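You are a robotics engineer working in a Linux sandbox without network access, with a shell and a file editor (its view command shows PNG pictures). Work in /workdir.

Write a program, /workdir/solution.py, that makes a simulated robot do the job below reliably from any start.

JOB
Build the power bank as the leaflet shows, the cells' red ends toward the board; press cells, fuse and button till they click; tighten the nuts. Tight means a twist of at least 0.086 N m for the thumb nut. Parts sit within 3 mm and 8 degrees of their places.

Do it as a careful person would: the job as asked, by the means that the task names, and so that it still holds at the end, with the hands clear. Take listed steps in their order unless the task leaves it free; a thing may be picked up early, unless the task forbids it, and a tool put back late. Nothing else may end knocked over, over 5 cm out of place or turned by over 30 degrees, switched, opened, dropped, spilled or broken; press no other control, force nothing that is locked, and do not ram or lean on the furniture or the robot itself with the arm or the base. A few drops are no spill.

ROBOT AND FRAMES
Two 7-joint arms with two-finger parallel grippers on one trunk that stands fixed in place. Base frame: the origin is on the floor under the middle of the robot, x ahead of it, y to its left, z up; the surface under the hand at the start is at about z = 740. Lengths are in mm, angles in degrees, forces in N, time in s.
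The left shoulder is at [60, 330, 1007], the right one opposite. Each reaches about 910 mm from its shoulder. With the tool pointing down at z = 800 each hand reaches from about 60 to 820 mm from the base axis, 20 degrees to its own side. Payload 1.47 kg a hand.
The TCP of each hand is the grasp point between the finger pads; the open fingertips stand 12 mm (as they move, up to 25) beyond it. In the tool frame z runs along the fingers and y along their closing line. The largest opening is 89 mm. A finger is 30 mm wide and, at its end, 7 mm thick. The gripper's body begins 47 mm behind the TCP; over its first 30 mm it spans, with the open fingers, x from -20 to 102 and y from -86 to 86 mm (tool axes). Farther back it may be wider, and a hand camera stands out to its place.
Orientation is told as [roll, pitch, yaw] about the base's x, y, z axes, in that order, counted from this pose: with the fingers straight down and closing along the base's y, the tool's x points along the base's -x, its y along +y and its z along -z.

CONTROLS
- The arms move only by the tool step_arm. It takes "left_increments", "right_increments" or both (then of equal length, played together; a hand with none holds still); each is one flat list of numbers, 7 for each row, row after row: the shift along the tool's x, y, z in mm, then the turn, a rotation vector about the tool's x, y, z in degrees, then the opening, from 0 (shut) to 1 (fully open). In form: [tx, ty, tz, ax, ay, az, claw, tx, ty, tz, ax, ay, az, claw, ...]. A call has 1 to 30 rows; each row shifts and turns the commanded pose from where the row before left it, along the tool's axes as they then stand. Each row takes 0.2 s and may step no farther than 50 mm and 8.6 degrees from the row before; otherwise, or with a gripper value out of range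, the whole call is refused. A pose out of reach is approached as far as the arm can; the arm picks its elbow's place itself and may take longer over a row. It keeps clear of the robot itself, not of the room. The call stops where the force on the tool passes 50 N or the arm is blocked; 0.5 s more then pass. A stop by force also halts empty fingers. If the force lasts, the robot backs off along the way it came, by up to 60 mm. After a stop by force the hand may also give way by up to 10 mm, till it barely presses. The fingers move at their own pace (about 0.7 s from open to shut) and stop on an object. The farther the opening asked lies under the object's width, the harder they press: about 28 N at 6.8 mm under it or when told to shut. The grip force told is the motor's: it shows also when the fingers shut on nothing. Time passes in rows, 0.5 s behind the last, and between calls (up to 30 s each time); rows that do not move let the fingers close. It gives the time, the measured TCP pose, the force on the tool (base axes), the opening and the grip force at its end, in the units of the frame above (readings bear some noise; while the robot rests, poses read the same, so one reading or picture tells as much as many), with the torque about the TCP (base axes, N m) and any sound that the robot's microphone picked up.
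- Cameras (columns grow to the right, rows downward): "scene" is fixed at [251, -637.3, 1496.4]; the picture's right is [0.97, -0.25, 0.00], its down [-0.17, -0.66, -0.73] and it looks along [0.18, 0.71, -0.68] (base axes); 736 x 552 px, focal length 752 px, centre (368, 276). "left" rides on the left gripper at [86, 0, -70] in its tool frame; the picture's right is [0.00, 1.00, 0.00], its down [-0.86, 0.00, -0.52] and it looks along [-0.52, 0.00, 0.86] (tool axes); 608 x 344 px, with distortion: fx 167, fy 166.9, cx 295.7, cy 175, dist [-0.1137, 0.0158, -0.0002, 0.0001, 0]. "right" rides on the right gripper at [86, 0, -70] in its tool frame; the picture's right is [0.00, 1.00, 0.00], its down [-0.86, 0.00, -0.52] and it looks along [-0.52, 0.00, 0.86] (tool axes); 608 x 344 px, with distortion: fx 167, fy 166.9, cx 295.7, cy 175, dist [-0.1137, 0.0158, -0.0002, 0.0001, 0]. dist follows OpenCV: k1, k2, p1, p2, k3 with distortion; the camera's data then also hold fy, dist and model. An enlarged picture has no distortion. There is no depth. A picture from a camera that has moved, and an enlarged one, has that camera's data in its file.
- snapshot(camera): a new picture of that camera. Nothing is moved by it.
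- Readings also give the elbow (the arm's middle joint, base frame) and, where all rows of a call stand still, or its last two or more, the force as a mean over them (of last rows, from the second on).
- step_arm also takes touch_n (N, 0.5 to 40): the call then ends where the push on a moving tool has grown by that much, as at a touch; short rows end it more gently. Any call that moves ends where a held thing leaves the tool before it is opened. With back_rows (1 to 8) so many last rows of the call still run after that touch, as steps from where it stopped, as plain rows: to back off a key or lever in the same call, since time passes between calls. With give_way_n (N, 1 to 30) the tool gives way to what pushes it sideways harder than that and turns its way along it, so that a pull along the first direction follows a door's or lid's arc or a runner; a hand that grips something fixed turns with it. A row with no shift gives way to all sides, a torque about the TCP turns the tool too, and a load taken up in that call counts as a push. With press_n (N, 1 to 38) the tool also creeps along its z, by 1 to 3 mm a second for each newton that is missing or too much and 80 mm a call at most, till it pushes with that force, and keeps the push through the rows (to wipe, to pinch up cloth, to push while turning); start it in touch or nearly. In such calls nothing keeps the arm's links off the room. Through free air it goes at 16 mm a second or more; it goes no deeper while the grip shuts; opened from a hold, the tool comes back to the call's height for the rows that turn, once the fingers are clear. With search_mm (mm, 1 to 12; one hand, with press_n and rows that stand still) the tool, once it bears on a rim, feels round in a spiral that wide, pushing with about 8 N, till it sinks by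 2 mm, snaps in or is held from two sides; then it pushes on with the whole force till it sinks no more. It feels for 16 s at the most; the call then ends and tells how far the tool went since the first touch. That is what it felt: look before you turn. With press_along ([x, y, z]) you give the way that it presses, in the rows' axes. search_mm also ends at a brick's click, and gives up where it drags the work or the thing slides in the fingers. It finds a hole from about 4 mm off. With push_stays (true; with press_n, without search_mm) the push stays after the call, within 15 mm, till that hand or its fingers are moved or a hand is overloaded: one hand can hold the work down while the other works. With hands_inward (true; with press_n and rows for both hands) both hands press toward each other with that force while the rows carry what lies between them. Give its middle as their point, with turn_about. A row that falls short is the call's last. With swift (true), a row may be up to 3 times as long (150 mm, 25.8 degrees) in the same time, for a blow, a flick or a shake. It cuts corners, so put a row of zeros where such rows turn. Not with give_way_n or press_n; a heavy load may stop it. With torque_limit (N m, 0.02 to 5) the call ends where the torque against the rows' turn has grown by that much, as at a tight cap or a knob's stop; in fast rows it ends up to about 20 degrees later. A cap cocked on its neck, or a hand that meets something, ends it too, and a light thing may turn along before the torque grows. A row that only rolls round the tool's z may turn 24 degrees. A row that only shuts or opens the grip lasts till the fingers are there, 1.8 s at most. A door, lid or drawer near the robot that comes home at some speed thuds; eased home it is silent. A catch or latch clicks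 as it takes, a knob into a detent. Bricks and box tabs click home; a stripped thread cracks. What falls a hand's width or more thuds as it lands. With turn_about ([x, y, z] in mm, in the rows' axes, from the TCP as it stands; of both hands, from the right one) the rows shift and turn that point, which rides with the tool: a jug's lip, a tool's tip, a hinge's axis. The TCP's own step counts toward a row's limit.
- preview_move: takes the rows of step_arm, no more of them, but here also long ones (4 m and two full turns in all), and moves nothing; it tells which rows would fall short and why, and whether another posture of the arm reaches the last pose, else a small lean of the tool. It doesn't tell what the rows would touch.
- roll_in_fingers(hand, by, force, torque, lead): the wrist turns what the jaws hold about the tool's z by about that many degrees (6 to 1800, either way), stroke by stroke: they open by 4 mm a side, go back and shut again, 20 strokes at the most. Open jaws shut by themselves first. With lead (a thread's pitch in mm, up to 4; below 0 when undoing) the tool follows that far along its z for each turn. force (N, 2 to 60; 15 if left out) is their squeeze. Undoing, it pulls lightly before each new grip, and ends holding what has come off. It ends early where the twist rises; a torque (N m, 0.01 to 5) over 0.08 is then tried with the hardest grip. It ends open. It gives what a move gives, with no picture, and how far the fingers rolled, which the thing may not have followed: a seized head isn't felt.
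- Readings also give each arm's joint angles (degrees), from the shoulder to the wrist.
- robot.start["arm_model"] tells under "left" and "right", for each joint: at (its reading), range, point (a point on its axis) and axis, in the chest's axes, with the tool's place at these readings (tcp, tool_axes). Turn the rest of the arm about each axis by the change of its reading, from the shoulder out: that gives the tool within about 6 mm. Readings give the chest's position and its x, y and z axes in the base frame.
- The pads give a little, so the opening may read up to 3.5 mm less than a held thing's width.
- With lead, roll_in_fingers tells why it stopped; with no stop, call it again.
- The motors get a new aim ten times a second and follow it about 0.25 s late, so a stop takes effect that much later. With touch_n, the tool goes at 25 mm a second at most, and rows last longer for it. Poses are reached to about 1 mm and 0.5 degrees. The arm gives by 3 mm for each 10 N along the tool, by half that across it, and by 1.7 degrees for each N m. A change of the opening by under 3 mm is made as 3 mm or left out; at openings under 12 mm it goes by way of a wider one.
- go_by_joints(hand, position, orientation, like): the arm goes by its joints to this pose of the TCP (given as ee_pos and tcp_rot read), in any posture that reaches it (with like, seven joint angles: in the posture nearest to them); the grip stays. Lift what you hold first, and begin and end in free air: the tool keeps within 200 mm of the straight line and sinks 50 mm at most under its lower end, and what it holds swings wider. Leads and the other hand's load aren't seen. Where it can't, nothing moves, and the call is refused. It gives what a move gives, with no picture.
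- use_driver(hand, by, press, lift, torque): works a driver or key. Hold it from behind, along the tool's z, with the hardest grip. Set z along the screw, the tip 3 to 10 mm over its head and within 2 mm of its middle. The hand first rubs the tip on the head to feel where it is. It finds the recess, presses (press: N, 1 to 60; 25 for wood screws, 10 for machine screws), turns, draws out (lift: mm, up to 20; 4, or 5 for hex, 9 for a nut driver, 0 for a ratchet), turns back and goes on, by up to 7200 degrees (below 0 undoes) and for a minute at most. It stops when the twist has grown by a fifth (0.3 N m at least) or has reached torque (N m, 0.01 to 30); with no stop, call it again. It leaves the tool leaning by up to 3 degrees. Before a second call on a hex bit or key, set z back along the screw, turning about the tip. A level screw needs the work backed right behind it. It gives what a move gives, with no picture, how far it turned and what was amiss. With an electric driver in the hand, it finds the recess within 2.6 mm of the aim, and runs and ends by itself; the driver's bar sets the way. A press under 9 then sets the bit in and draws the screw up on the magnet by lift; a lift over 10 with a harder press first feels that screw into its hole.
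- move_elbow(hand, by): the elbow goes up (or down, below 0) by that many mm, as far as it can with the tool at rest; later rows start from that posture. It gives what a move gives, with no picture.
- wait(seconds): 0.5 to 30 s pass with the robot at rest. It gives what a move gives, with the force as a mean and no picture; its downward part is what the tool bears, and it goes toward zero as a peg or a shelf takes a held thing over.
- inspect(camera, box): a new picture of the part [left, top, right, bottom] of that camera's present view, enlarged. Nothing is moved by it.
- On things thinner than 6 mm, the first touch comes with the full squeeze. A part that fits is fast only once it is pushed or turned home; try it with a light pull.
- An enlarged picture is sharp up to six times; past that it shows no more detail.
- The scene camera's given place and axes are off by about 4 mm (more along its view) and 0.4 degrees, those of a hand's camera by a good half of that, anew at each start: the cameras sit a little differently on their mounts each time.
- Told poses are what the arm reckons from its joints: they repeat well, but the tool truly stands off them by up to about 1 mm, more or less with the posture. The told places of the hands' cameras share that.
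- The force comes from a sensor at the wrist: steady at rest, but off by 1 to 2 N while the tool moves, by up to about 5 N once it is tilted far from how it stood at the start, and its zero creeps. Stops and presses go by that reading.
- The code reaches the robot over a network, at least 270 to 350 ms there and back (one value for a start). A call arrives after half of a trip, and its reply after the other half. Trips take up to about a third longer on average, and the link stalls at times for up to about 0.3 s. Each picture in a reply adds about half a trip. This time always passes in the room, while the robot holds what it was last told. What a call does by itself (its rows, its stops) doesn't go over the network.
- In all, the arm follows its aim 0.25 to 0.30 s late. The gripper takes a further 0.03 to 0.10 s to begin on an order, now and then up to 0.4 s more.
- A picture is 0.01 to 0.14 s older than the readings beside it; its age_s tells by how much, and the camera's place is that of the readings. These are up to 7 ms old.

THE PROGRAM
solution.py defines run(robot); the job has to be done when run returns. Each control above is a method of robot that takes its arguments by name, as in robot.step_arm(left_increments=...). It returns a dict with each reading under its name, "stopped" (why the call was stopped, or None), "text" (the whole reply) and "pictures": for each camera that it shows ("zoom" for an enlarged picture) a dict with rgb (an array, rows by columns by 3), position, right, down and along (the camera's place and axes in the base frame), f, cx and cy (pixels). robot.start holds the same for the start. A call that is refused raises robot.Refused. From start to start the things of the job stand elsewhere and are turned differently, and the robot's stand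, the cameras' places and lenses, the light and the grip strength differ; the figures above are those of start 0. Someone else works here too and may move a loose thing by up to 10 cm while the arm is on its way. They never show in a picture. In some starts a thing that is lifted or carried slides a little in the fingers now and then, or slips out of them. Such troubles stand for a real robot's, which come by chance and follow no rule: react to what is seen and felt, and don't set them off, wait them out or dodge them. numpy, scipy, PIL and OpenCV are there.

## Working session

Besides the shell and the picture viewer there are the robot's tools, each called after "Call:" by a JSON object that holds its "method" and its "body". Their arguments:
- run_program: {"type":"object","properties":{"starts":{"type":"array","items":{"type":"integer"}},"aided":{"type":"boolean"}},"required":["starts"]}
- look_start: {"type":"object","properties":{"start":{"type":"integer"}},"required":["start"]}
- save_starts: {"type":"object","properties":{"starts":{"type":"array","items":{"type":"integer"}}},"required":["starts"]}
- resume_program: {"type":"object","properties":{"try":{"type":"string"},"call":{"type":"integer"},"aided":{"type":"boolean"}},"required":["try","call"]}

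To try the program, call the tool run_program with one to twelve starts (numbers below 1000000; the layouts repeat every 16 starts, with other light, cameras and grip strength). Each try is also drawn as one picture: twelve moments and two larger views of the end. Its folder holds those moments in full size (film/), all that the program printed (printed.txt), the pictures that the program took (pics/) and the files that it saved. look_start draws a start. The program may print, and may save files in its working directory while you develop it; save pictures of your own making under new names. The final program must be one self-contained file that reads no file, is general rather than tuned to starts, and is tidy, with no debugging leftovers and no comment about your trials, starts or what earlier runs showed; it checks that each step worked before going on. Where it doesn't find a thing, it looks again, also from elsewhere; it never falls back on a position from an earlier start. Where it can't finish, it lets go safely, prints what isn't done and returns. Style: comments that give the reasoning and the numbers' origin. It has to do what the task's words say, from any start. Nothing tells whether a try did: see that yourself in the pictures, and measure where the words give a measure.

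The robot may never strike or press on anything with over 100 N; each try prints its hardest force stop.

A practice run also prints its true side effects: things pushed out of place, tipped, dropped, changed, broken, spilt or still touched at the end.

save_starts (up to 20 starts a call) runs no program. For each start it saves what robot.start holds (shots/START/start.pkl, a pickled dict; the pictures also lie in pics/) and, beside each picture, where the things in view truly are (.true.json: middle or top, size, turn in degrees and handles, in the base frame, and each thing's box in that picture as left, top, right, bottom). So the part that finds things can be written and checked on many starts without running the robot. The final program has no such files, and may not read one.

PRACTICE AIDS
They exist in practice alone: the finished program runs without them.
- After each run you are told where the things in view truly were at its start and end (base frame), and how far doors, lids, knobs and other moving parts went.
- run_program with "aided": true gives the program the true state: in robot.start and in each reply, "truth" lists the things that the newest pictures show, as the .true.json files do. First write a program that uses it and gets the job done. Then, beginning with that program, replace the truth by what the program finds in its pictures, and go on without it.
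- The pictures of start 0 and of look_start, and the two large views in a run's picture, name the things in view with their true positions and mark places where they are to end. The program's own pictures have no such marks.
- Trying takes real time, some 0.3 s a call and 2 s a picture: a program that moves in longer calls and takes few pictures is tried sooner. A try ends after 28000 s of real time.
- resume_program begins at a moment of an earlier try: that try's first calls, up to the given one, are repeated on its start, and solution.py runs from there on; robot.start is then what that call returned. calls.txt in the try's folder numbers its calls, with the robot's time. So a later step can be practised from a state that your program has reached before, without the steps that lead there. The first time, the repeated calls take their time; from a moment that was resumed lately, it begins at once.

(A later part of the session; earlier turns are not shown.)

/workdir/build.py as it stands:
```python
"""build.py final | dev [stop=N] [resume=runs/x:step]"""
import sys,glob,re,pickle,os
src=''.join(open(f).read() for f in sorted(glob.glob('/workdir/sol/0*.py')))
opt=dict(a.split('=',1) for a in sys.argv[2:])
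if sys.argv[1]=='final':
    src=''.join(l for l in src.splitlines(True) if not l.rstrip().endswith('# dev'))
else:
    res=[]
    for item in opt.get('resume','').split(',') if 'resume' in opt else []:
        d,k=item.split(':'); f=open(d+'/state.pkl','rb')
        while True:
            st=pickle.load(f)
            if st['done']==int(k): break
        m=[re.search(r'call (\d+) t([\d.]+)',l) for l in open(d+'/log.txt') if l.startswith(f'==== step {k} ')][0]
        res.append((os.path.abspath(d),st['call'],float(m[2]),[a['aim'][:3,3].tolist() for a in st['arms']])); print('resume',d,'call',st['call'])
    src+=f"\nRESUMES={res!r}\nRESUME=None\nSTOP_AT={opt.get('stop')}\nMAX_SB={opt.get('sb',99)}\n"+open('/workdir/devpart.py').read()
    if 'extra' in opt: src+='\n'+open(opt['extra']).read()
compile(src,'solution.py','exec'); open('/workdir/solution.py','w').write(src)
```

```bash
cd /workdir && sed -n 420,563p sol/07_job.py
```

```text
        arm.grip(0)
        arm.move(raised(top, arm.left(top) - 2))
        if arm.feel(raised(top, -2), 9) > step.kind.slack + 2 or not self.click(arm, step):
            raise Setback("it did not click")

    def tighten(self, arm, step):
        """A margin over the 0.086 N m asked. The thread is M4, 0.7 mm a turn."""
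        arm.held = None
        for _ in range(6):
            reply = self.robot.roll_in_fingers(hand=arm.hand, by=1800, lead=0.7, torque=0.12)
            arm.read(reply)
            arm.aim, arm.asked = arm.tool, arm.opening
            if reply["stopped"]:
                if "torque asked" in reply["stopped"]:
                    return self.fast.add(step)
                break
        raise Setback("it did not come tight")

    def check(self, arm, step):
        """Looks whether the part sits where it belongs."""
        kind, seat = step.kind, arm.case @ step.seat
        arm.asked = OPEN if kind is COVERS else arm.asked
        arm.rise()
        arm.travel(arm.above(tool_at(*seat[:3, 3], tool_yaw(arm.aim)), CARRY_Z + 15), OPEN)
        view = arm.eye.look(square(seat[:3, 3], 105 if kind is COVERS else 35))
        if kind not in (COVERS, NUTS):
            seat = self.sight(arm, step, view.behind([(kind.model, seat)]))
        view = view.behind(self.built(arm))
        T, _ = search(kind.model, around(seat, (2, 2, 0, 0, 0, 2), (0.5, 0.5, 1, 1, 1, 1)), [view], 0.6)
        fit = refine(kind.model, T, [view], (2, 2, 0.3, 0.5, 0.5, 2), seat)
        note("check", six(inverse(seat) @ fit.pose), fit.match, colour_share(kind, fit.pose, [view]), view=view, fits=[(kind.model, fit.pose)])  # dev
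        if fit.match < 0.25 or span(fit.pose[:3, 3], seat[:3, 3]) > 2.5:
            raise Setback("it does not sit right")

    # ------------------------------------------------------------ going through the leaflet

    def seat_under(self, arm, kind, T):
        """The open step, if any, in whose seat a part at T lies: it may have been left there or fallen into it."""
        for step in STEPS:
            if step.kind.model is kind.model and step not in self.done:
                highest = kind.slack if kind.forces or kind is NUTS else 2
                for off in (inverse(arm.case @ step.seat @ S) @ T for S in kind.symmetries()):
                    if (span(off[:3, 3], (0, 0)) < 3 and -3 < off[2, 3] < highest
                            and np.linalg.norm(rotation_vector(off[:3, :3])) < 7 + 180 / 24 * (kind.axis is not None)):
                        return step
        return None

    def finish_in_place(self, arm, step, T):
        """Makes a part fast that was found in its seat."""
        if step not in self.fast and (step.kind.forces or step.kind is NUTS):
            tool = min((tool_at(*T[:3, 3], bearing(arm.case[:3, 0]) + yaw) for yaw in (-90, 90)), key=arm.strain)
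            arm.travel(arm.above(tool), 25)
            arm.clicked = False
            if step.kind is NUTS:
                arm.feel(raised(tool, fingertip(25) - 2.5), 5)
                self.tighten(arm, step)
            else:
                self.push(arm, step, T)

    def advance(self, step):
        """One round of work: the step's part is fitted, or else laid where a better grip on it can be had."""
        kind = step.kind
        arm, T, views = self.locate(step)
        self.hints = [T[:3, 3]]
        own = self.seat_under(arm, kind, T)
        if own:
            note("found in seat", STEPS.index(own))  # dev
            self.finish_in_place(arm, own, T)
            return self.done.append(own)
        grasp = self.aim_at(step, arm, T, views)
        self.take(kind, grasp)
        arm, use = grasp.arm, grasp.grip.use
        if use == "turn":
            arm, use = self.hand_over(arm, step), kind.taken.use
        if use == "shift":
            return self.set_down(arm, step)
        T = self.put_in(arm, step)
        self.hints = [T[:3, 3]]
        if kind is NUTS:
            self.tighten(arm, step)
        else:
            arm.grip(max(arm.opening + (10 if kind is COVERS else 5.5), 12.5))
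        if kind is CELLS:  # the fingers are too thick to reach down beside it
            self.push(arm, step, T)
        self.check(arm, step)
        self.done.append(step)

    def let_go(self, step):
        """After a setback: hands apart and up, and what they still hold laid down."""
        for arm in self.arms:
            if arm.held and arm.opening < 1:
                arm.held = None
            if arm.aim[2, 2] > -0.8 and not arm.held:
                arm.move(backed(arm.aim, 50))
            arm.rise()
        for arm in self.arms:
            if arm.held:
                self.set_down(arm, step)

    def do(self, step):
        self.hints, self.failed, setback = [], [], False
        for _ in range(10):
            try:
                if setback:
                    self.let_go(step)
                    setback = False
                self.advance(step)
                if step in self.done:
                    return
            except Setback as trouble:
                print(f"{step.kind.name}: {trouble}")
                note("SETBACK", trouble); dev_setback()  # dev
                setback = True
                if isinstance(trouble, Dropped):
                    self.hints = [trouble.place]
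        raise Stuck(f"the {step.kind.name} could not be fitted")

    def open_steps(self):
        return [step for step in STEPS if step not in self.done]

    def build(self):
        self.find_kit()
        while self.open_steps():
            checkpoint(self)  # dev
            self.do(self.open_steps()[0])

    def withdraw(self):
        for step in self.open_steps()[:1]:
            self.let_go(step)
        for arm in sorted(self.arms, key=lambda a: a.aim[2, 3]):
            arm.park()


def run(robot):
    robot = Recorder(robot)  # dev
    job = Job(robot)
    restore(job)  # dev
    for work in (job.build, job.withdraw):
        try:
            work()
        except (Stuck, Setback, robot.Refused) as trouble:
            print(f"Stopped: {trouble}.")
    missing = ", ".join(step.kind.name for step in job.open_steps())
    print(f"Not done: {missing}." if missing else "The power bank is built.")
```

```bash
cd /workdir && cat sol/01_head.py sol/04_arm.py
```

```text
"""Build the power bank of the leaflet with two arms and their hand cameras.

Loose parts are found by colour in a top-down map, then measured by fitting a
small solid model to their edges in two close pictures. Before a part goes in,
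one picture from just above measures both the case (it has play in its jig) and
the part in the fingers. Every step is felt and looked at afterwards, and a part
that was moved, has slid or has fallen is found and taken again.

Lengths are in mm, angles in degrees, forces in N. A pose is a 4 x 4 matrix.
"""
from contextlib import suppress
from copy import copy
from dataclasses import dataclass, field, replace
from functools import cache

import cv2
import numpy as np
from scipy.spatial.transform import Rotation

TABLE_Z = 740.0  # from the task; refined by touch before anything is gripped
X, Y, UP = np.eye(3)


class Setback(Exception):
    """A step did not work out; the part is to be looked for and taken again."""


class Dropped(Setback):
    """The part left the fingers at this place."""

    def __init__(self, place):
        super().__init__("it slipped out of the fingers")
        self.place = place


class Stuck(Exception):
    """The job cannot be carried on."""


# ---------------------------------------------------------------- geometry

def pose(position=(0, 0, 0), axes=np.eye(3)):
    T = np.eye(4)
    T[:3, :3], T[:3, 3] = axes, position
    return T


def turn(x=0.0, y=0.0, z=0.0):
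    """The rotation with this rotation vector."""
    return Rotation.from_rotvec([x, y, z], degrees=True).as_matrix()


def rotation_vector(axes):
    return Rotation.from_matrix(axes).as_rotvec(degrees=True)


def at(x=0.0, y=0.0, z=0.0, yaw=0.0):
    return pose((x, y, z), turn(z=yaw))


def inverse(T):
    return pose(-T[:3, :3].T @ T[:3, 3], T[:3, :3].T)


def carry(T, points):
    return np.asarray(points, float) @ T[:3, :3].T + T[:3, 3]


def unit(v):
    v = np.asarray(v, float)
    return v / (np.linalg.norm(v, axis=-1, keepdims=True) + 1e-12)


def bearing(v):
    return np.degrees(np.arctan2(v[1], v[0]))


def wrap(angle):
    return (angle + 180) % 360 - 180


def span(a, b):
    """Distance in the plane of the table."""
    return float(np.hypot(a[0] - b[0], a[1] - b[1]))


def frame(x, z):
    x, z = unit(x), unit(z)
    return np.stack([x, np.cross(z, x), z], 1)


DOWN = np.diag([-1.0, 1.0, -1.0])  # the tool's axes at roll, pitch and yaw 0


def tool_at(x, y, z, yaw):
    return pose((x, y, z), turn(z=yaw) @ DOWN)


def tool_yaw(T):
    return bearing(-T[:2, 0])


def nudged(T, step, axes=np.eye(3)):
    """T shifted by step[:3] and turned about its own origin by step[3:], along the given axes."""
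    return pose(T[:3, 3] + axes @ step[:3], turn(*(axes @ step[3:])) @ T[:3, :3])


# ---------------------------------------------------------------- arms and their cameras

OPEN = 88.7
WRIST = 247            # from the TCP back to the wrist, by the arm's model
NEAREST, FARTHEST = 275, 704  # the wrist's range from the shoulder, a little within what the arm can do
SHY = 215              # how far it stays from the other arm's pedestal
CARRY_Z = TABLE_Z + 60  # nothing of the kit stands higher than 53 mm


def between(start, goal, step):
    """Poses along the straight way, at most this far and 8 degrees apart."""
    way = np.concatenate([goal[:3, 3] - start[:3, 3], rotation_vector(goal[:3, :3] @ start[:3, :3].T)])
    count = int(np.ceil(max(np.linalg.norm(way[:3]) / step, np.linalg.norm(way[3:]) / 8, 1e-6)))
    return [nudged(start, way * (i + 1) / count) for i in range(count)]


def backed(T, distance):
    """The tool drawn back along its fingers."""
    return T @ at(z=-distance)


def raised(T, distance):
    return at(z=distance) @ T


class Eye:
    """A hand's camera."""

    def __init__(self, arm):
        self.arm, self.lens = arm, arm.robot.start["pictures"][arm.hand]
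        self.mount = inverse(arm.tool) @ camera_pose(self.lens)
        self.correction, self.table_colour = np.eye(4), None

    def look(self, points):
        """An enlarged view that holds these points."""
        arm, lens = self.arm, self.lens
        q = carry(inverse(arm.tool @ self.mount), points)
        flat = q[:, :2] / np.maximum(q[:, 2:], 20)
        square = np.minimum((flat ** 2).sum(1, keepdims=True), 4)
        uv = [lens["cx"], lens["cy"]] + lens["f"] * flat * (1 + lens["dist"][0] * square + lens["dist"][1] * square ** 2)
        size = np.array(lens["rgb"].shape[1::-1], float)
        low, high = np.clip(uv.min(0), 0, size), np.clip(uv.max(0), 0, size)
        half = size * np.clip(((high - low) / size).max(), 1 / 6, 1) / 2  # sharp up to six times
        middle = np.clip((low + high) / 2, half, size - half)
        box = [float(v) for v in (*(middle - half), *(middle + half))]
        picture = arm.robot.inspect(camera=arm.hand, box=box)["pictures"]["zoom"]
        return View(picture, self, camera_pose(picture) @ inverse(self.mount), arm.opening)


@dataclass
class Held:
    model: Model
    pose: np.ndarray  # in the tool's frame


class Arm:
    """One arm. Each has its own idea of the case's and the table's place, as its told poses are off by a millimetre."""

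    def __init__(self, robot, hand):
        self.robot, self.hand, self.side = robot, hand, 1 if hand == "left" else -1
        self.shoulder = np.array([60.0, 330.0 * self.side, 1007.0])
        self.clicked = False  # stays set till the next part is put in
        self.read(robot.start)
        self.aim, self.asked = self.tool, OPEN  # the commanded pose and opening
        self.eye, self.held, self.case = Eye(self), None, None
        self.table_z, self.parked = TABLE_Z, False

    def read(self, reply):
        axes = Rotation.from_euler("xyz", reply[self.hand + "_tcp_rot"], degrees=True).as_matrix() @ DOWN
        self.tool = pose(reply[self.hand + "_ee_pos"], axes)
        self.opening, self.joints = reply[self.hand + "_gripper_width"], reply[self.hand + "_joint angles"]
        self.clicked |= any(sound in reply["text"].partition("heard")[2] for sound in ("snap", "click"))

    def wrist(self, T):
        return T[:3, 3] - WRIST * T[:3, 2] - self.shoulder

    def roll(self, T):
        """The last joint's angle at this pose, with the elbow straight up."""
        return wrap(self.side * (tool_yaw(T) - bearing(self.wrist(T))) - 180)

    def shortfall(self, T):
        """The level shift that would bring the wrist within its range."""
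        wrist = self.wrist(T)
        flat, farthest = wrist[:2], np.sqrt(max(FARTHEST ** 2 - wrist[2] ** 2, 0))
        allowed = unit(flat) * np.clip(np.linalg.norm(flat), NEAREST, farthest)
        beside = allowed + [0, 2 * self.shoulder[1]]
        return np.append(allowed + unit(beside) * max(0.0, SHY - np.linalg.norm(beside)) - flat, 0)

    def strain(self, T):
        """How awkward the pose is: about 0 to 1, or infinite where the arm should not go."""
        roll = abs(self.roll(T))
        # Near the last joint's limit of 175 degrees the elbow swings far out to spare it.
        if roll > 150 or np.linalg.norm(self.shortfall(T)) > 0.1 or T[1, 3] * self.side < -330:
            return np.inf
        return (roll / 200) ** 2 + ((np.linalg.norm(self.wrist(T)) - 480) / 400) ** 2

    def follow(self, path, **options):
        """Moves through these poses. Tells whether a touch (touch_n) ended the move."""
        self.parked = False
        for first in range(0, len(path), 30):
            poses, rows = [self.aim] + path[first:first + 30], []
            for step in (inverse(a) @ b for a, b in zip(poses, poses[1:])):
                rows += [float(v) for v in (*step[:3, 3], *rotation_vector(step[:3, :3]), self.asked / OPEN)]
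            reply = self.robot.step_arm(**{self.hand + "_increments": rows}, **options)
            self.read(reply)
            why, self.aim = reply["stopped"], self.tool
            if why and "as much as was asked" in why:
                return True
            if self.held and self.opening < 1:
                raise Dropped(carry(self.tool, self.held.pose[:3, 3]))
            if why:
                raise Setback(f"the {self.hand} arm stopped: {why}")
            if "press_n" not in options:
                if np.linalg.norm(self.tool[:3, 3] - poses[-1][:3, 3]) > 6:
                    raise Setback(f"the {self.hand} arm fell short")
                # The reading has its jitter and the commanded pose its drift: the truth lies between.
                self.aim = nudged(poses[-1], np.concatenate([
                    self.tool[:3, 3] - poses[-1][:3, 3], rotation_vector(self.tool[:3, :3] @ poses[-1][:3, :3].T)]) / 2)
        return False

    def move(self, goal, step=40):
        self.follow(between(self.aim, goal, step))

    def feel(self, goal, near):
        """Goes toward goal along the fingers, slowly over the last `near` mm; gives how much of the way was left."""
        # The arm runs on for a third of a second after a touch, and each millimetre adds 3 N.
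        turn_in = backed(goal, near)
        path = between(self.aim, turn_in, 5) if self.left(goal) > near + 0.5 else [backed(goal, self.left(goal) - 0.5)]
        touched = self.follow(path + between(path[-1], goal, 1.2), touch_n=3)
        return self.left(goal) if touched else 0.0

    def left(self, goal):
        return float((goal[:3, 3] - self.tool[:3, 3]) @ goal[:3, 2])

    def press(self, force, way=-UP):
        self.follow([self.aim] * 2, press_n=force, press_along=(self.aim[:3, :3].T @ unit(way)).tolist())

    def grip(self, opening):
        self.asked = min(opening, OPEN)
        if opening:
            self.held = None
        self.follow([self.aim])

    def lowest(self, T):
        """The height of the fingertips, or of what they hold, with the tool at T."""
        points = [(x, 0, fingertip(0)) for x in (-15, 15)]
        if self.held:
            points += list(carry(self.held.pose, self.held.model.corners))
        return carry(T, points)[:, 2].min()

    def above(self, T, z=CARRY_Z):
        return raised(T, max(0.0, z - self.lowest(T)))

    def rise(self):
        if self.lowest(self.aim) < CARRY_Z - 5:
            self.move(self.above(self.aim), 25)

    def glide(self, goal):
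        """Goes to goal in an arc, turning the way that the last joint has room for, and comes to rest."""
        start = self.aim
        swing = wrap(tool_yaw(goal) - tool_yaw(start))
        room = bearing(self.wrist(goal)) - bearing(self.wrist(start)) + self.side * (self.roll(goal) - self.joints[6])
        swing += 360 * round((room - swing) / 360)
        lean = rotation_vector(start[:3, :3].T @ turn(z=-swing) @ goal[:3, :3])
        shift = goal[:3, 3] - start[:3, 3]
        count = np.ceil(max(np.linalg.norm(shift * [1, 1, 2]) / 40, (abs(swing) + np.linalg.norm(lean)) / 8, 1))
        keep_out = min(300, *(np.hypot(*self.wrist(T)[:2]) for T in (start, goal)))
        path = []
        for t in np.arange(1, count + 1) / count:
            high = t * t if shift[2] < 0 else t * (2 - t)  # stay high for as long as possible
            T = pose(start[:3, 3] + shift * [t, t, high], turn(z=swing * t) @ start[:3, :3] @ turn(*lean * t))
            wrist = self.wrist(T)[:2]
            T[:2, 3] += unit(wrist) * max(0.0, keep_out - np.linalg.norm(wrist))
            path += between(path[-1] if path else start, T, 48)
        self.follow(path + [goal])

    def untwist(self):
        """While the upper arm stands upright, the first and third joints are in line and drift against each other,
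        which costs reach. In that same posture they can be set back without the hand straying far."""
        self.glide(tool_at(460, self.shoulder[1], 980, 180))
        with suppress(self.robot.Refused):
            self.read(self.robot.go_by_joints(hand=self.hand, position=self.aim[:3, 3].tolist(),
                                              orientation=[0, 0, 180], like=[0, 0, 0, 115, 0, 65, 0]))
            self.aim = self.tool

    def travel(self, goal, opening=None):
        """Goes to goal over everything on the bench."""
        self.rise()
        self.asked = self.asked if opening is None else min(opening, OPEN)
        if abs(self.joints[2]) > 55 and span(goal[:3, 3], self.aim[:3, 3]) > 30:
            self.untwist()
        self.glide(goal)

    def park(self):
        """Beside the robot and high up, out of the other arm's way."""
        if not self.parked:
            self.travel(tool_at(300, 500 * self.side, 1000, 180 + 35 * self.side))
            self.parked = True
```

```bash
cd /workdir && cat sol/05_kit.py sol/06_bench.py
```

```text
# ---------------------------------------------------------------- the kit and the leaflet

@dataclass
class Rest:
    """A way in which a part can lie: the axis that is up, the one along its length, and its size from above."""
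    up: np.ndarray
    along: np.ndarray
    length: float
    width: float
    round: bool = False
    ground: str = "table"  # what it most likely lies on

    def axes(self, yaw):
        return turn(z=yaw) @ frame(self.along, self.up).T


@dataclass
class Grip:
    """A way to hold a part: to seat it, to turn it upright by way of the other hand, or just to shift it."""
    use: str
    up: np.ndarray      # the part's axis that points at the hand
    across: np.ndarray  # the one along which the fingers close
    width: float
    middles: tuple      # where the fingers' middle may lie along across x up, the best first
    tips: tuple         # where their tips may lie along up, the best first

    def holds(self):
        """The tool's poses in the part's frame, each with a cost."""
        side = np.cross(self.across, self.up)
        for middle in self.middles:
            for rank, tip in enumerate(self.tips):
                for x in (side, -side):
                    if self.use != "turn" or x[2] < 0:  # the top must stick out away from the camera
                        yield (pose(middle * side + (tip + fingertip(self.width)) * self.up, frame(x, -self.up)),
                               (abs(middle) - abs(self.middles[0])) / 20 + rank * 0.3)


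@dataclass(eq=False)
class Kind:
    name: str
    model: Model
    tint: str
    rests: list
    grips: list
    turns: int          # how many turns about z leave it the same
    slack: float        # a part that stops higher than this over its seat has missed its guides
    forces: tuple = ()  # pushes to try, one after the other, till it clicks
    axis: np.ndarray = None  # if it is round about one
    taken: Grip = None       # how the second hand takes it
    stand: float = 0.0       # how high over the table its stand holds it upright

    def shown(self, T):
        """The model of what can be seen of it when it is left to itself at T."""
        return SLOTTED_PLATE if self.model is PLATE and T[2, 2] > 0.9 else self.model

    def symmetries(self):
        return [at(yaw=360 * i / self.turns) for i in range(self.turns)]

    def upright(self, T):
        """A lying round part looks the same however it is rolled: the roll that its rests and grips reckon with."""
        if self.axis is None or abs(T[2, :3] @ self.axis) > 0.7:
            return T
        along = T[:3, :3] @ self.axis
        return pose(T[:3, 3], frame(along, UP - along[2] * along) @ frame(self.axis, X if self.axis[2] else UP).T)

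    def level(self, T):
        """The nearest pose in which it lies flat."""
        T = self.upright(T)
        up = T[:3, np.abs(T[2, :3]).argmax()]
        return pose(T[:3, 3], swivel(up * np.sign(up[2]), UP) @ T[:3, :3])

    def foot(self, T):
        return carry(T, self.model.corners)[:, 2].min()


def swivel(a, b):
    """The least rotation that takes direction a to b."""
    normal = np.cross(a, b)
    return turn(*unit(normal) * np.degrees(np.arctan2(np.linalg.norm(normal), a @ b)))


def both_ways(*distances):
    return (0, *distances, *(-d for d in distances))


# A finger is 30 mm wide. To be turned, a part is held with its top 6 to 9 mm beside the
# fingers, and the second hand takes it 1.5 mm less deep than that.
PLATE_RESTS = [Rest(UP, X, 49, 5, ground="wood"), Rest(Y, X, 49, 24)]
PLATE_FLAT = [Grip("turn", Y, X, 49, (-11,), (-0.8,)), Grip("shift", Y, X, 49, both_ways(10, 20), (-0.8,)),
              Grip("shift", Y, UP, 24, both_ways(10, 20, 30), (-0.8,))]


def plate_kind(tip):
    grip = Grip("seat", UP, Y, 3.1, (0,), (tip,))
    return Kind("contact plate", PLATE, "green", PLATE_RESTS, [grip, *PLATE_FLAT], 2, 3.0, taken=grip, stand=3.0)


PLATES = plate_kind(5.5)
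END_PLATE = plate_kind(8.5)  # the fingers don't fit between the case's corner posts, so they stay over its rim
CELLS = Kind("cell", CELL, "blue", [Rest(UP, X, 60, 18)],
             [Grip("seat", UP, Y, CELL_D, both_ways(6, 12), (-2.8, -1.4)),
              Grip("shift", UP, Y, CELL_D, (18, -18, 26, -26), (-2.8, -1.4)),
              Grip("shift", UP, X, 64.8, both_ways(10), (-3, 0))], 1, 4.0, (14, 22, 30, 36), X)
CLAMPS = Kind("cell clamp", CLAMP, "grey", [Rest(UP, X, 49, 14)],
              [Grip("seat", UP, Y, 14, both_ways(5), (-2.2,)),
               Grip("shift", UP, Y, 14, both_ways(12, 20, 28), (-2.2, 0)),
               Grip("shift", UP, X, 49, both_ways(8, 15), (-2.2, 0))], 2, 2.5)
BOARDS = Kind("circuit board", BOARD, "green", [Rest(UP, X, 46, 46)],
              [Grip("seat", UP, X, 16, (4,), (5.5,))], 1, 2.0)  # by the switch, clear of the fuse's holder
FUSES = Kind("fuse", FUSE, "orange", [Rest(Y, X, 19, 11)],
             [Grip("turn", Y, X, 19, (-16,), (-1.8,)), Grip("shift", Y, X, 19, both_ways(7, 14), (-1.8, 0)),
              Grip("shift", Y, UP, 17.5, both_ways(9, 18), (-1.8,))], 2, 8.0, (6, 14, 22, 30, 37),
             taken=Grip("seat", UP, X, 19, (9,), (0.5,)))  # the fingers stand aside, clear of the case's wall
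CAPS = Kind("button cap", CAP, "red", [Rest(X, UP, 16, 13), Rest(UP, X, 13, 13, True)],
            [Grip("seat", UP, Y, 13, (0,), (1,)), Grip("shift", UP, Y, 13, both_ways(6, 11), (1,)),
             Grip("turn", X, Y, 13, (15.5,), (-4, -2)), Grip("shift", X, Y, 13, both_ways(8, 15), (-4, -2)),
             Grip("shift", X, UP, 16, both_ways(8, 14), (-4, 1))], 24, 2.8, (10, 16, 24), UP,
            Grip("seat", UP, Y, 13, (0,), (1,)))
COVERS = Kind("cover", COVER, "clear", [Rest(UP, X, 224, 56)],
              [Grip("seat", UP, Y, 56, both_ways(15, 30), (-1.5,))], 1, 2.5, stand=14.0)
NUTS = Kind("thumb nut", NUT, "brass", [Rest(UP, X, 16, 16, True), Rest(X, UP, 11, 16)],
            [Grip("seat", UP, Y, 15.8, (0,), (-2.5, 0)), Grip("shift", UP, Y, 15.8, (6, -6, 11, -11), (-2.5, 2)),
             Grip("turn", X, Y, 15.8, (16.5,), (-4.5, -2)), Grip("shift", X, Y, 15.8, both_ways(8, 14), (-4.5, -2))],
            24, 9.0, axis=UP, taken=Grip("shift", UP, Y, 15.8, (0,), (0,)))

BOARD_SEAT = at(0, BOARD_Y, BOARD_Z + 1, -90)
COVER_TOP = RIM + 5
STUD = Model([rod(0, 0, 4, (COVER_TOP - 3, STUD_TOP), "brass", rounding=(0, 1))], 0.5)


@dataclass(eq=False)
class Step:
    kind: Kind
    seat: np.ndarray        # the part's pose in the case
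    lowest_tip: float = 0.0  # where the fingers must let it drop, how far down they may go
    widest: float = np.inf   # how far from the case's middle line the fingers may stand without meeting its wall
    slant: float = 0.0       # how much the push leans toward the case's -x


# The leaflet's order. It leaves free whether the fuse or the cap comes first.
STEPS = [*(Step(PLATES, at(0, y, FLOOR + 12)) for y in PLATE_Y[:2]),
         Step(END_PLATE, at(0, PLATE_Y[2], FLOOR + 12), RIM + 0.3),
         *(Step(CELLS, at(x, y, FLOOR + CELL_D / 2, -90), RIM + 0.5) for y in BAY_Y for x in BAY_X),
         *(Step(CLAMPS, at(0, y, CELL_TOP + 3.7)) for y in BAY_Y),
         Step(BOARDS, BOARD_SEAT),
         # The fuse's holder lies outside of the three pegs that bear the board, so a straight push tips the board out.
         Step(FUSES, BOARD_SEAT @ at(0.95, 17.1, 8.8 + 5.2), widest=12, slant=0.25),
         Step(CAPS, BOARD_SEAT @ at(0, 0, 13 + 8)),
         Step(COVERS, at(0, 0, RIM + 2.5, -90)),
         *(Step(NUTS, at(x, y, COVER_TOP + 5.5)) for x, y in STUDS)]


# ---------------------------------------------------------------- finding and measuring parts

def sightings(kind, views, low, high, table_z, step, least):
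    """Places that look like such a part from above, best first: (score, pose, rest)."""
    found = []
    for rest in kind.rests:
        heights = kind.model.corners @ rest.up
        plan = Plan(views, low, high, table_z + 0.75 * np.ptp(heights), step, kind.tint)
        pattern = blot(kind.tint, rest.ground, rest.length, rest.width, rest.round)
        for score, point, yaw in plan.match(pattern, least, max(12, rest.length / 2)):
            found.append((score, pose((*point[:2], table_z - heights.min()), rest.axes(yaw)), rest))
    return sorted(found, key=lambda f: -f[0])


def on_sight_line(T, view, rises):
    return [pose(view.slide(T[:3, 3], T[2, 3] + rise), T[:3, :3]) for rise in rises]


def recognise(kind, T, rest, views):
    """Fits a sighting in the first of the views, trying each way round and each height that it might lie at."""
    model, options = kind.shown(T), []
    spin = 0 if rest.round else 12 if rest.length < 100 else 3
    along = frame(T[:3, :3] @ rest.along, UP)
    for yaw in [0] if rest.round else range(0, 360, 90 if rest.length == rest.width else 180):
        guess = pose(T[:3, 3], turn(z=yaw) @ T[:3, :3])
        for reach, step, width, some in ((6, 1.5, 1.5, views[:1]), (2, 0.7, 0.8, views)):
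            guess, _ = search(model, around(guess, (reach + rest.length / 25, reach, 0, 0, 0, spin * reach / 6),
                                            (step, step, 1, 1, 1, max(spin, 1) * step / 6), along), some, width)
            rises = np.arange(0, 46, 1.5) + T[2, 3] - guess[2, 3]
            guess, score = search(model, on_sight_line(guess, views[0], rises), views, width)
        options.append((score, guess))
    return max(options, key=lambda o: o[0])[1]


def measure(kind, T, views, table_z):
    """Fits a part that lies near T, flat or leaning on something, in views from several places."""
    model = kind.shown(T)
    tilts = [0 if abs(T[2, i]) > 0.7 or (kind.axis is not None and kind.axis[i]) else 27 for i in range(3)]
    leaning, _ = search(model, around(T, (0, 0, 0, *tilts), (1, 1, 1, 4.5, 4.5, 4.5), T[:3, :3]), views, 1.2)
    leaning, _ = search(model, around(leaning, (2, 2, 3, *np.sign(tilts) * 3), (1, 1, 1, 3, 3, 3), T[:3, :3]), views, 0.8)
    leaning = refine(model, leaning, views, (2, 2, 2, 4, 4, 4))
    flat = refine(model, kind.level(T), views, (2, 2, 2, 0.1, 0.1, 4))
    fits = [(leaning.match - 0.08, leaning), (flat.match, flat)]
    # Most likely it lies on the table, whose height was felt, or on its stand.
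    sink = kind.foot(flat.pose) - table_z - (kind.stand if T[2, 2] > 0.9 else 0)
    if abs(sink) < 10:
        lying, = on_sight_line(flat.pose, views[0], [-sink])
        lying, _ = search(model, around(lying, (1.5, 1.5, 0, 0, 0, 0), (0.5,) * 6), views, 0.6)
        lying = refine(model, lying, views, (2, 2, 0.25, 0.1, 0.1, 4))
        fits.append((lying.match + 0.1, lying))
    fit = max(fits, key=lambda f: f[0])[1]
    fit.pose = hole_down(fit.pose, views) if kind is CAPS else hole_ahead(fit.pose, views) if kind is COVERS else fit.pose
    fit.pose = kind.upright(fit.pose)
    return fit


def parts_near(kind, point, views, table_z):
    """Fits of what looks like such a part in any of the views, the likeliest and nearest first."""
    reach, step = (130, 2) if kind is COVERS else (85, 1)
    found = [(score - span(T[:3, 3], point) / 100, T, rest, view) for view in views
             for score, T, rest in sightings(kind, [view], point[:2] - reach, point[:2] + reach, table_z, step, 0.35)[:6]]
    found.sort(key=lambda f: -f[0])
    for _ in range(4):
        same = [span(f[1][:3, 3], found[0][1][:3, 3]) < 10 for f in found]
        rivals = {id(rest): (T, rest, view) for (_, T, rest, view), near in zip(found[::-1], same[::-1]) if near}
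        found = [f for f, near in zip(found, same) if not near]
        fits = [measure(kind, recognise(kind, T, rest, sorted(views, key=lambda v: v is not view)), views, table_z)
                for T, rest, view in rivals.values()]
        if fits:
            yield max(fits, key=lambda fit: fit.match)


def hole_down(T, views):
    """The cap's pose with its hole at -z. Only that dark spot tells its ends apart."""
    facing = [T[:3, 2] @ unit(view.camera[:3, 3] - T[:3, 3]) for view in views]
    best = np.abs(facing).argmax()
    end, view = np.sign(facing[best]), views[best]
    if abs(facing[best]) < 0.25:
        return T
    spot, face = (np.median(sample(view.rgb[..., 0], view.project(carry(T, rod(0, 0, d, (0, 0)).corners(8 * end)))))
                  for d in (2, 8))
    note("cap end", facing, spot, face)  # dev
    return T if (spot < 0.8 * face) == (end < 0) else T @ pose(axes=turn(x=180))


def hole_ahead(T, views):
    """The cover's pose with the button's hole at +x: there its tint is missing in every view."""
    def tinted(P):
        ring = carry(P, rod(-BOARD_Y, 0, 8, (0, 0)).corners(0))
        return max(sample(view.tint("clear"), view.project(ring)).mean() for view in views)
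    return min((T, T @ at(yaw=180)), key=tinted)


def spill(kind, T, views, tint):
    """How much of this colour lies just outside of the part's outline, on each of its sides."""
    outlines = [Outline(kind.shown(T), T, view) for view in views]
    sides = np.concatenate([o.sides for o in outlines])
    outside = np.concatenate([sample(o.view.tint(tint), o.uv + 2 * o.scale * o.normal) for o in outlines])
    return [outside[sides == side].mean() for side in range(6) if (sides == side).sum() >= 5] or [1.0]


def genuine(kind, fit, views, table_z, built):
    """Whether a fit is the loose part itself, and not a piece of something else of its colour."""
    T = fit.pose
    if fit.match < 0.35 or colour_share(kind, T, views) < 0.4 or max(spill(kind, T, views, kind.tint)) > 0.5:
        return False
    if any(model.contains(carry(inverse(P) @ T, kind.model.corners / 2)).any() for model, P in built if model is not CASE):
        return False
    if kind is CLAMPS:  # the bars of the cover's stand look alike through the cover
        return min(spill(kind, T, views, "clear")) < 0.5 or kind.foot(T) > table_z + COVERS.stand
    if kind.model is PLATE and fit.match < 0.65:  # a piece of the circuit board looks like a plate
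        board = next(parts_near(BOARDS, T[:3, 3], views, table_z), None)
        return board is None or board.match < 0.35 or span(board.pose[:3, 3], T[:3, 3]) > 30
    return True


def colour_share(kind, T, views):
    """How much of the part's outline is filled with its colour, in the view with the least glare."""
    masks = [silhouette(kind.model, T, view) for view in views]
    return max(float(view.tint(kind.tint)[mask].sum()) / max(mask.sum(), 1) for view, mask in zip(views, masks))


# ---------------------------------------------------------------- the bench

def square(middle, half):
    return np.array(middle) + [(x, y, 0) for x in (-half, half) for y in (-half, half)]


class Bench:
    """What views from high up tell: the table's edges, the leaflet's foot, free places and likely parts."""
    LOW, HIGH = (160, -400), (860, 400)  # all that the arms reach in front of the robot

    def __init__(self, views):
        self.views, self.leads = views, {}
        self.plan = plan = Plan(views, self.LOW, self.HIGH, TABLE_Z, 2)
        table = cv2.medianBlur((plan.layer("table") > 0.5).astype(np.uint8), 3)
        self.room = cv2.distanceTransform(table, cv2.DIST_L2, 3) * plan.step
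        count, labels, stats, _ = cv2.connectedComponentsWithStats((self.room > 6).astype(np.uint8))
        if count < 2:
            raise Stuck("the table is not in view")
        areas = stats[1:, cv2.CC_STAT_AREA]
        wide = np.isin(labels, 1 + np.flatnonzero(areas > 0.1 * areas.max())).astype(np.uint8)
        self.top = cv2.fillConvexPoly(np.zeros(table.shape, np.float32), cv2.convexHull(cv2.findNonZero(wide)), 1)
        self.last_x = self.LOW[0] + plan.step * (len(table) - table[::-1].argmax(0))  # where the table is last seen

    def case_guess(self):
        """The case is the long grey thing on a wooden jig."""
        pattern = [Patch("grey", 1, 216, 50), Patch("grey", -1, 224, 56, border=8), Patch("wood", 0.5, 224, 56, border=6)]
        found = Plan(self.views, self.LOW, self.HIGH, TABLE_Z + 20, 3).match(pattern, 0.9, 250)
        return at(*found[0][1][:2], TABLE_Z, found[0][2] - 90) if found else None

    def leaflet_foot(self, case):
        ys = self.LOW[1] + self.plan.step * np.arange(len(self.last_x))
        return np.percentile(self.last_x[np.abs(ys - case[1, 3]) < 200], 10)

    def on_table(self, points):
        return self.plan.read(self.top, points) > 0.5

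    def leads_for(self, kind):
        """Where such parts seem to lie. The list is kept, so that a lead is followed only once."""
        if kind.name not in self.leads:
            found = []
            for _, T, _ in sightings(kind, self.views, self.LOW, self.HIGH, TABLE_Z, 2, 0.45):
                if self.on_table(square(T[:3, 3], 8)).any() and all(span(T[:3, 3], p) > 15 for p in found):
                    found.append(T[:3, 3])
            if kind.model is PLATE:  # they share their colour with the circuit board
                found.sort(key=lambda p: any(span(p, board) < 38 for board in self.leads_for(BOARDS)[:1]))
            self.leads[kind.name] = found
        return self.leads[kind.name]


class Relief:
    """How high things stand round a part, told from their colours in a view from above."""
    HEIGHTS = {"table": 0, "wood": 7.2, "black": 8, "brass": 12, "orange": 12, "red": 20, "blue": 20, "clear": 20, "green": 28}
    UNKNOWN = 40

    def __init__(self, view, kind, T, bench, table_z, built):
        self.plan = plan = Plan([view], T[:2, 3] - 90, T[:2, 3] + 90, table_z, 1)
        shares = np.array([plan.layer(t) for t in self.HEIGHTS] + [np.full(plan.known.shape, 0.4)])
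        heights = np.array([*self.HEIGHTS.values(), self.UNKNOWN], np.float32)[shares.argmax(0)]
        places = np.stack(np.meshgrid(*(np.arange(n) + low for n, low in zip(heights.shape, plan.low)), indexing="ij"), -1)
        heights[~bench.on_table(places) | ~plan.known] = 0
        itself = cv2.dilate(silhouette(kind.model, T, view).astype(np.uint8), np.ones((5, 5), np.uint8))
        heights[sample(itself, plan.pixels[0]) > 0] = 0
        heights = cv2.morphologyEx(heights, cv2.MORPH_OPEN, np.ones((3, 3), np.uint8))  # blended colours along edges
        broad = cv2.morphologyEx(heights, cv2.MORPH_OPEN, np.ones((9, 9), np.uint8))
        heights[(heights == self.UNKNOWN) & (broad < self.UNKNOWN)] = 12  # screw heads and highlights
        # The power bank is known better from its models than from its colours.
        solids = [carry(P, np.vstack([s.corners(s.bottom), s.corners(s.top)])) for model, P in built for s in model.solids]
        for corners in sorted(solids, key=lambda c: c[:, 2].max()):
            hull = cv2.convexHull(np.round((corners[:, :2] - plan.low)[:, ::-1] * 16).astype(np.int32))
            cv2.fillConvexPoly(heights, hull, float(corners[:, 2].max() - table_z), shift=4)
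        self.heights = heights + table_z

    def overlap(self, points):
        """How many of these points lie under the surface of something."""
        rows, columns = np.clip(np.round(points[:, :2] - self.plan.low).astype(int), 0, len(self.heights) - 2).T
        heights = self.heights[rows, columns]
        return int(((heights > points[:, 2]) & (heights > self.plan.z + 1)).sum())


@cache
def finger_soles(width, opening, margin):
    """Points, 1.5 mm apart, on the undersides of the fingers and on the way that they close along."""
    points, inner = [], width / 2 + 1
    for rise, thickness in ((0, 7.5), (8, 9), (17, 16), (38, 40)):
        outer = opening / 2 + thickness + margin
        ys = np.linspace(inner, outer, int((outer - inner) / 1.5) + 2)
        points += [(x, side * y, fingertip(width) - rise)
                   for x in np.linspace(-15 - margin, 15 + margin, 21) for y in ys for side in (-1, 1)]
        inner = outer
    return np.array(points)
```

```bash
cd /workdir && python3 build.py dev sb=5
```

```text
(no output)
```

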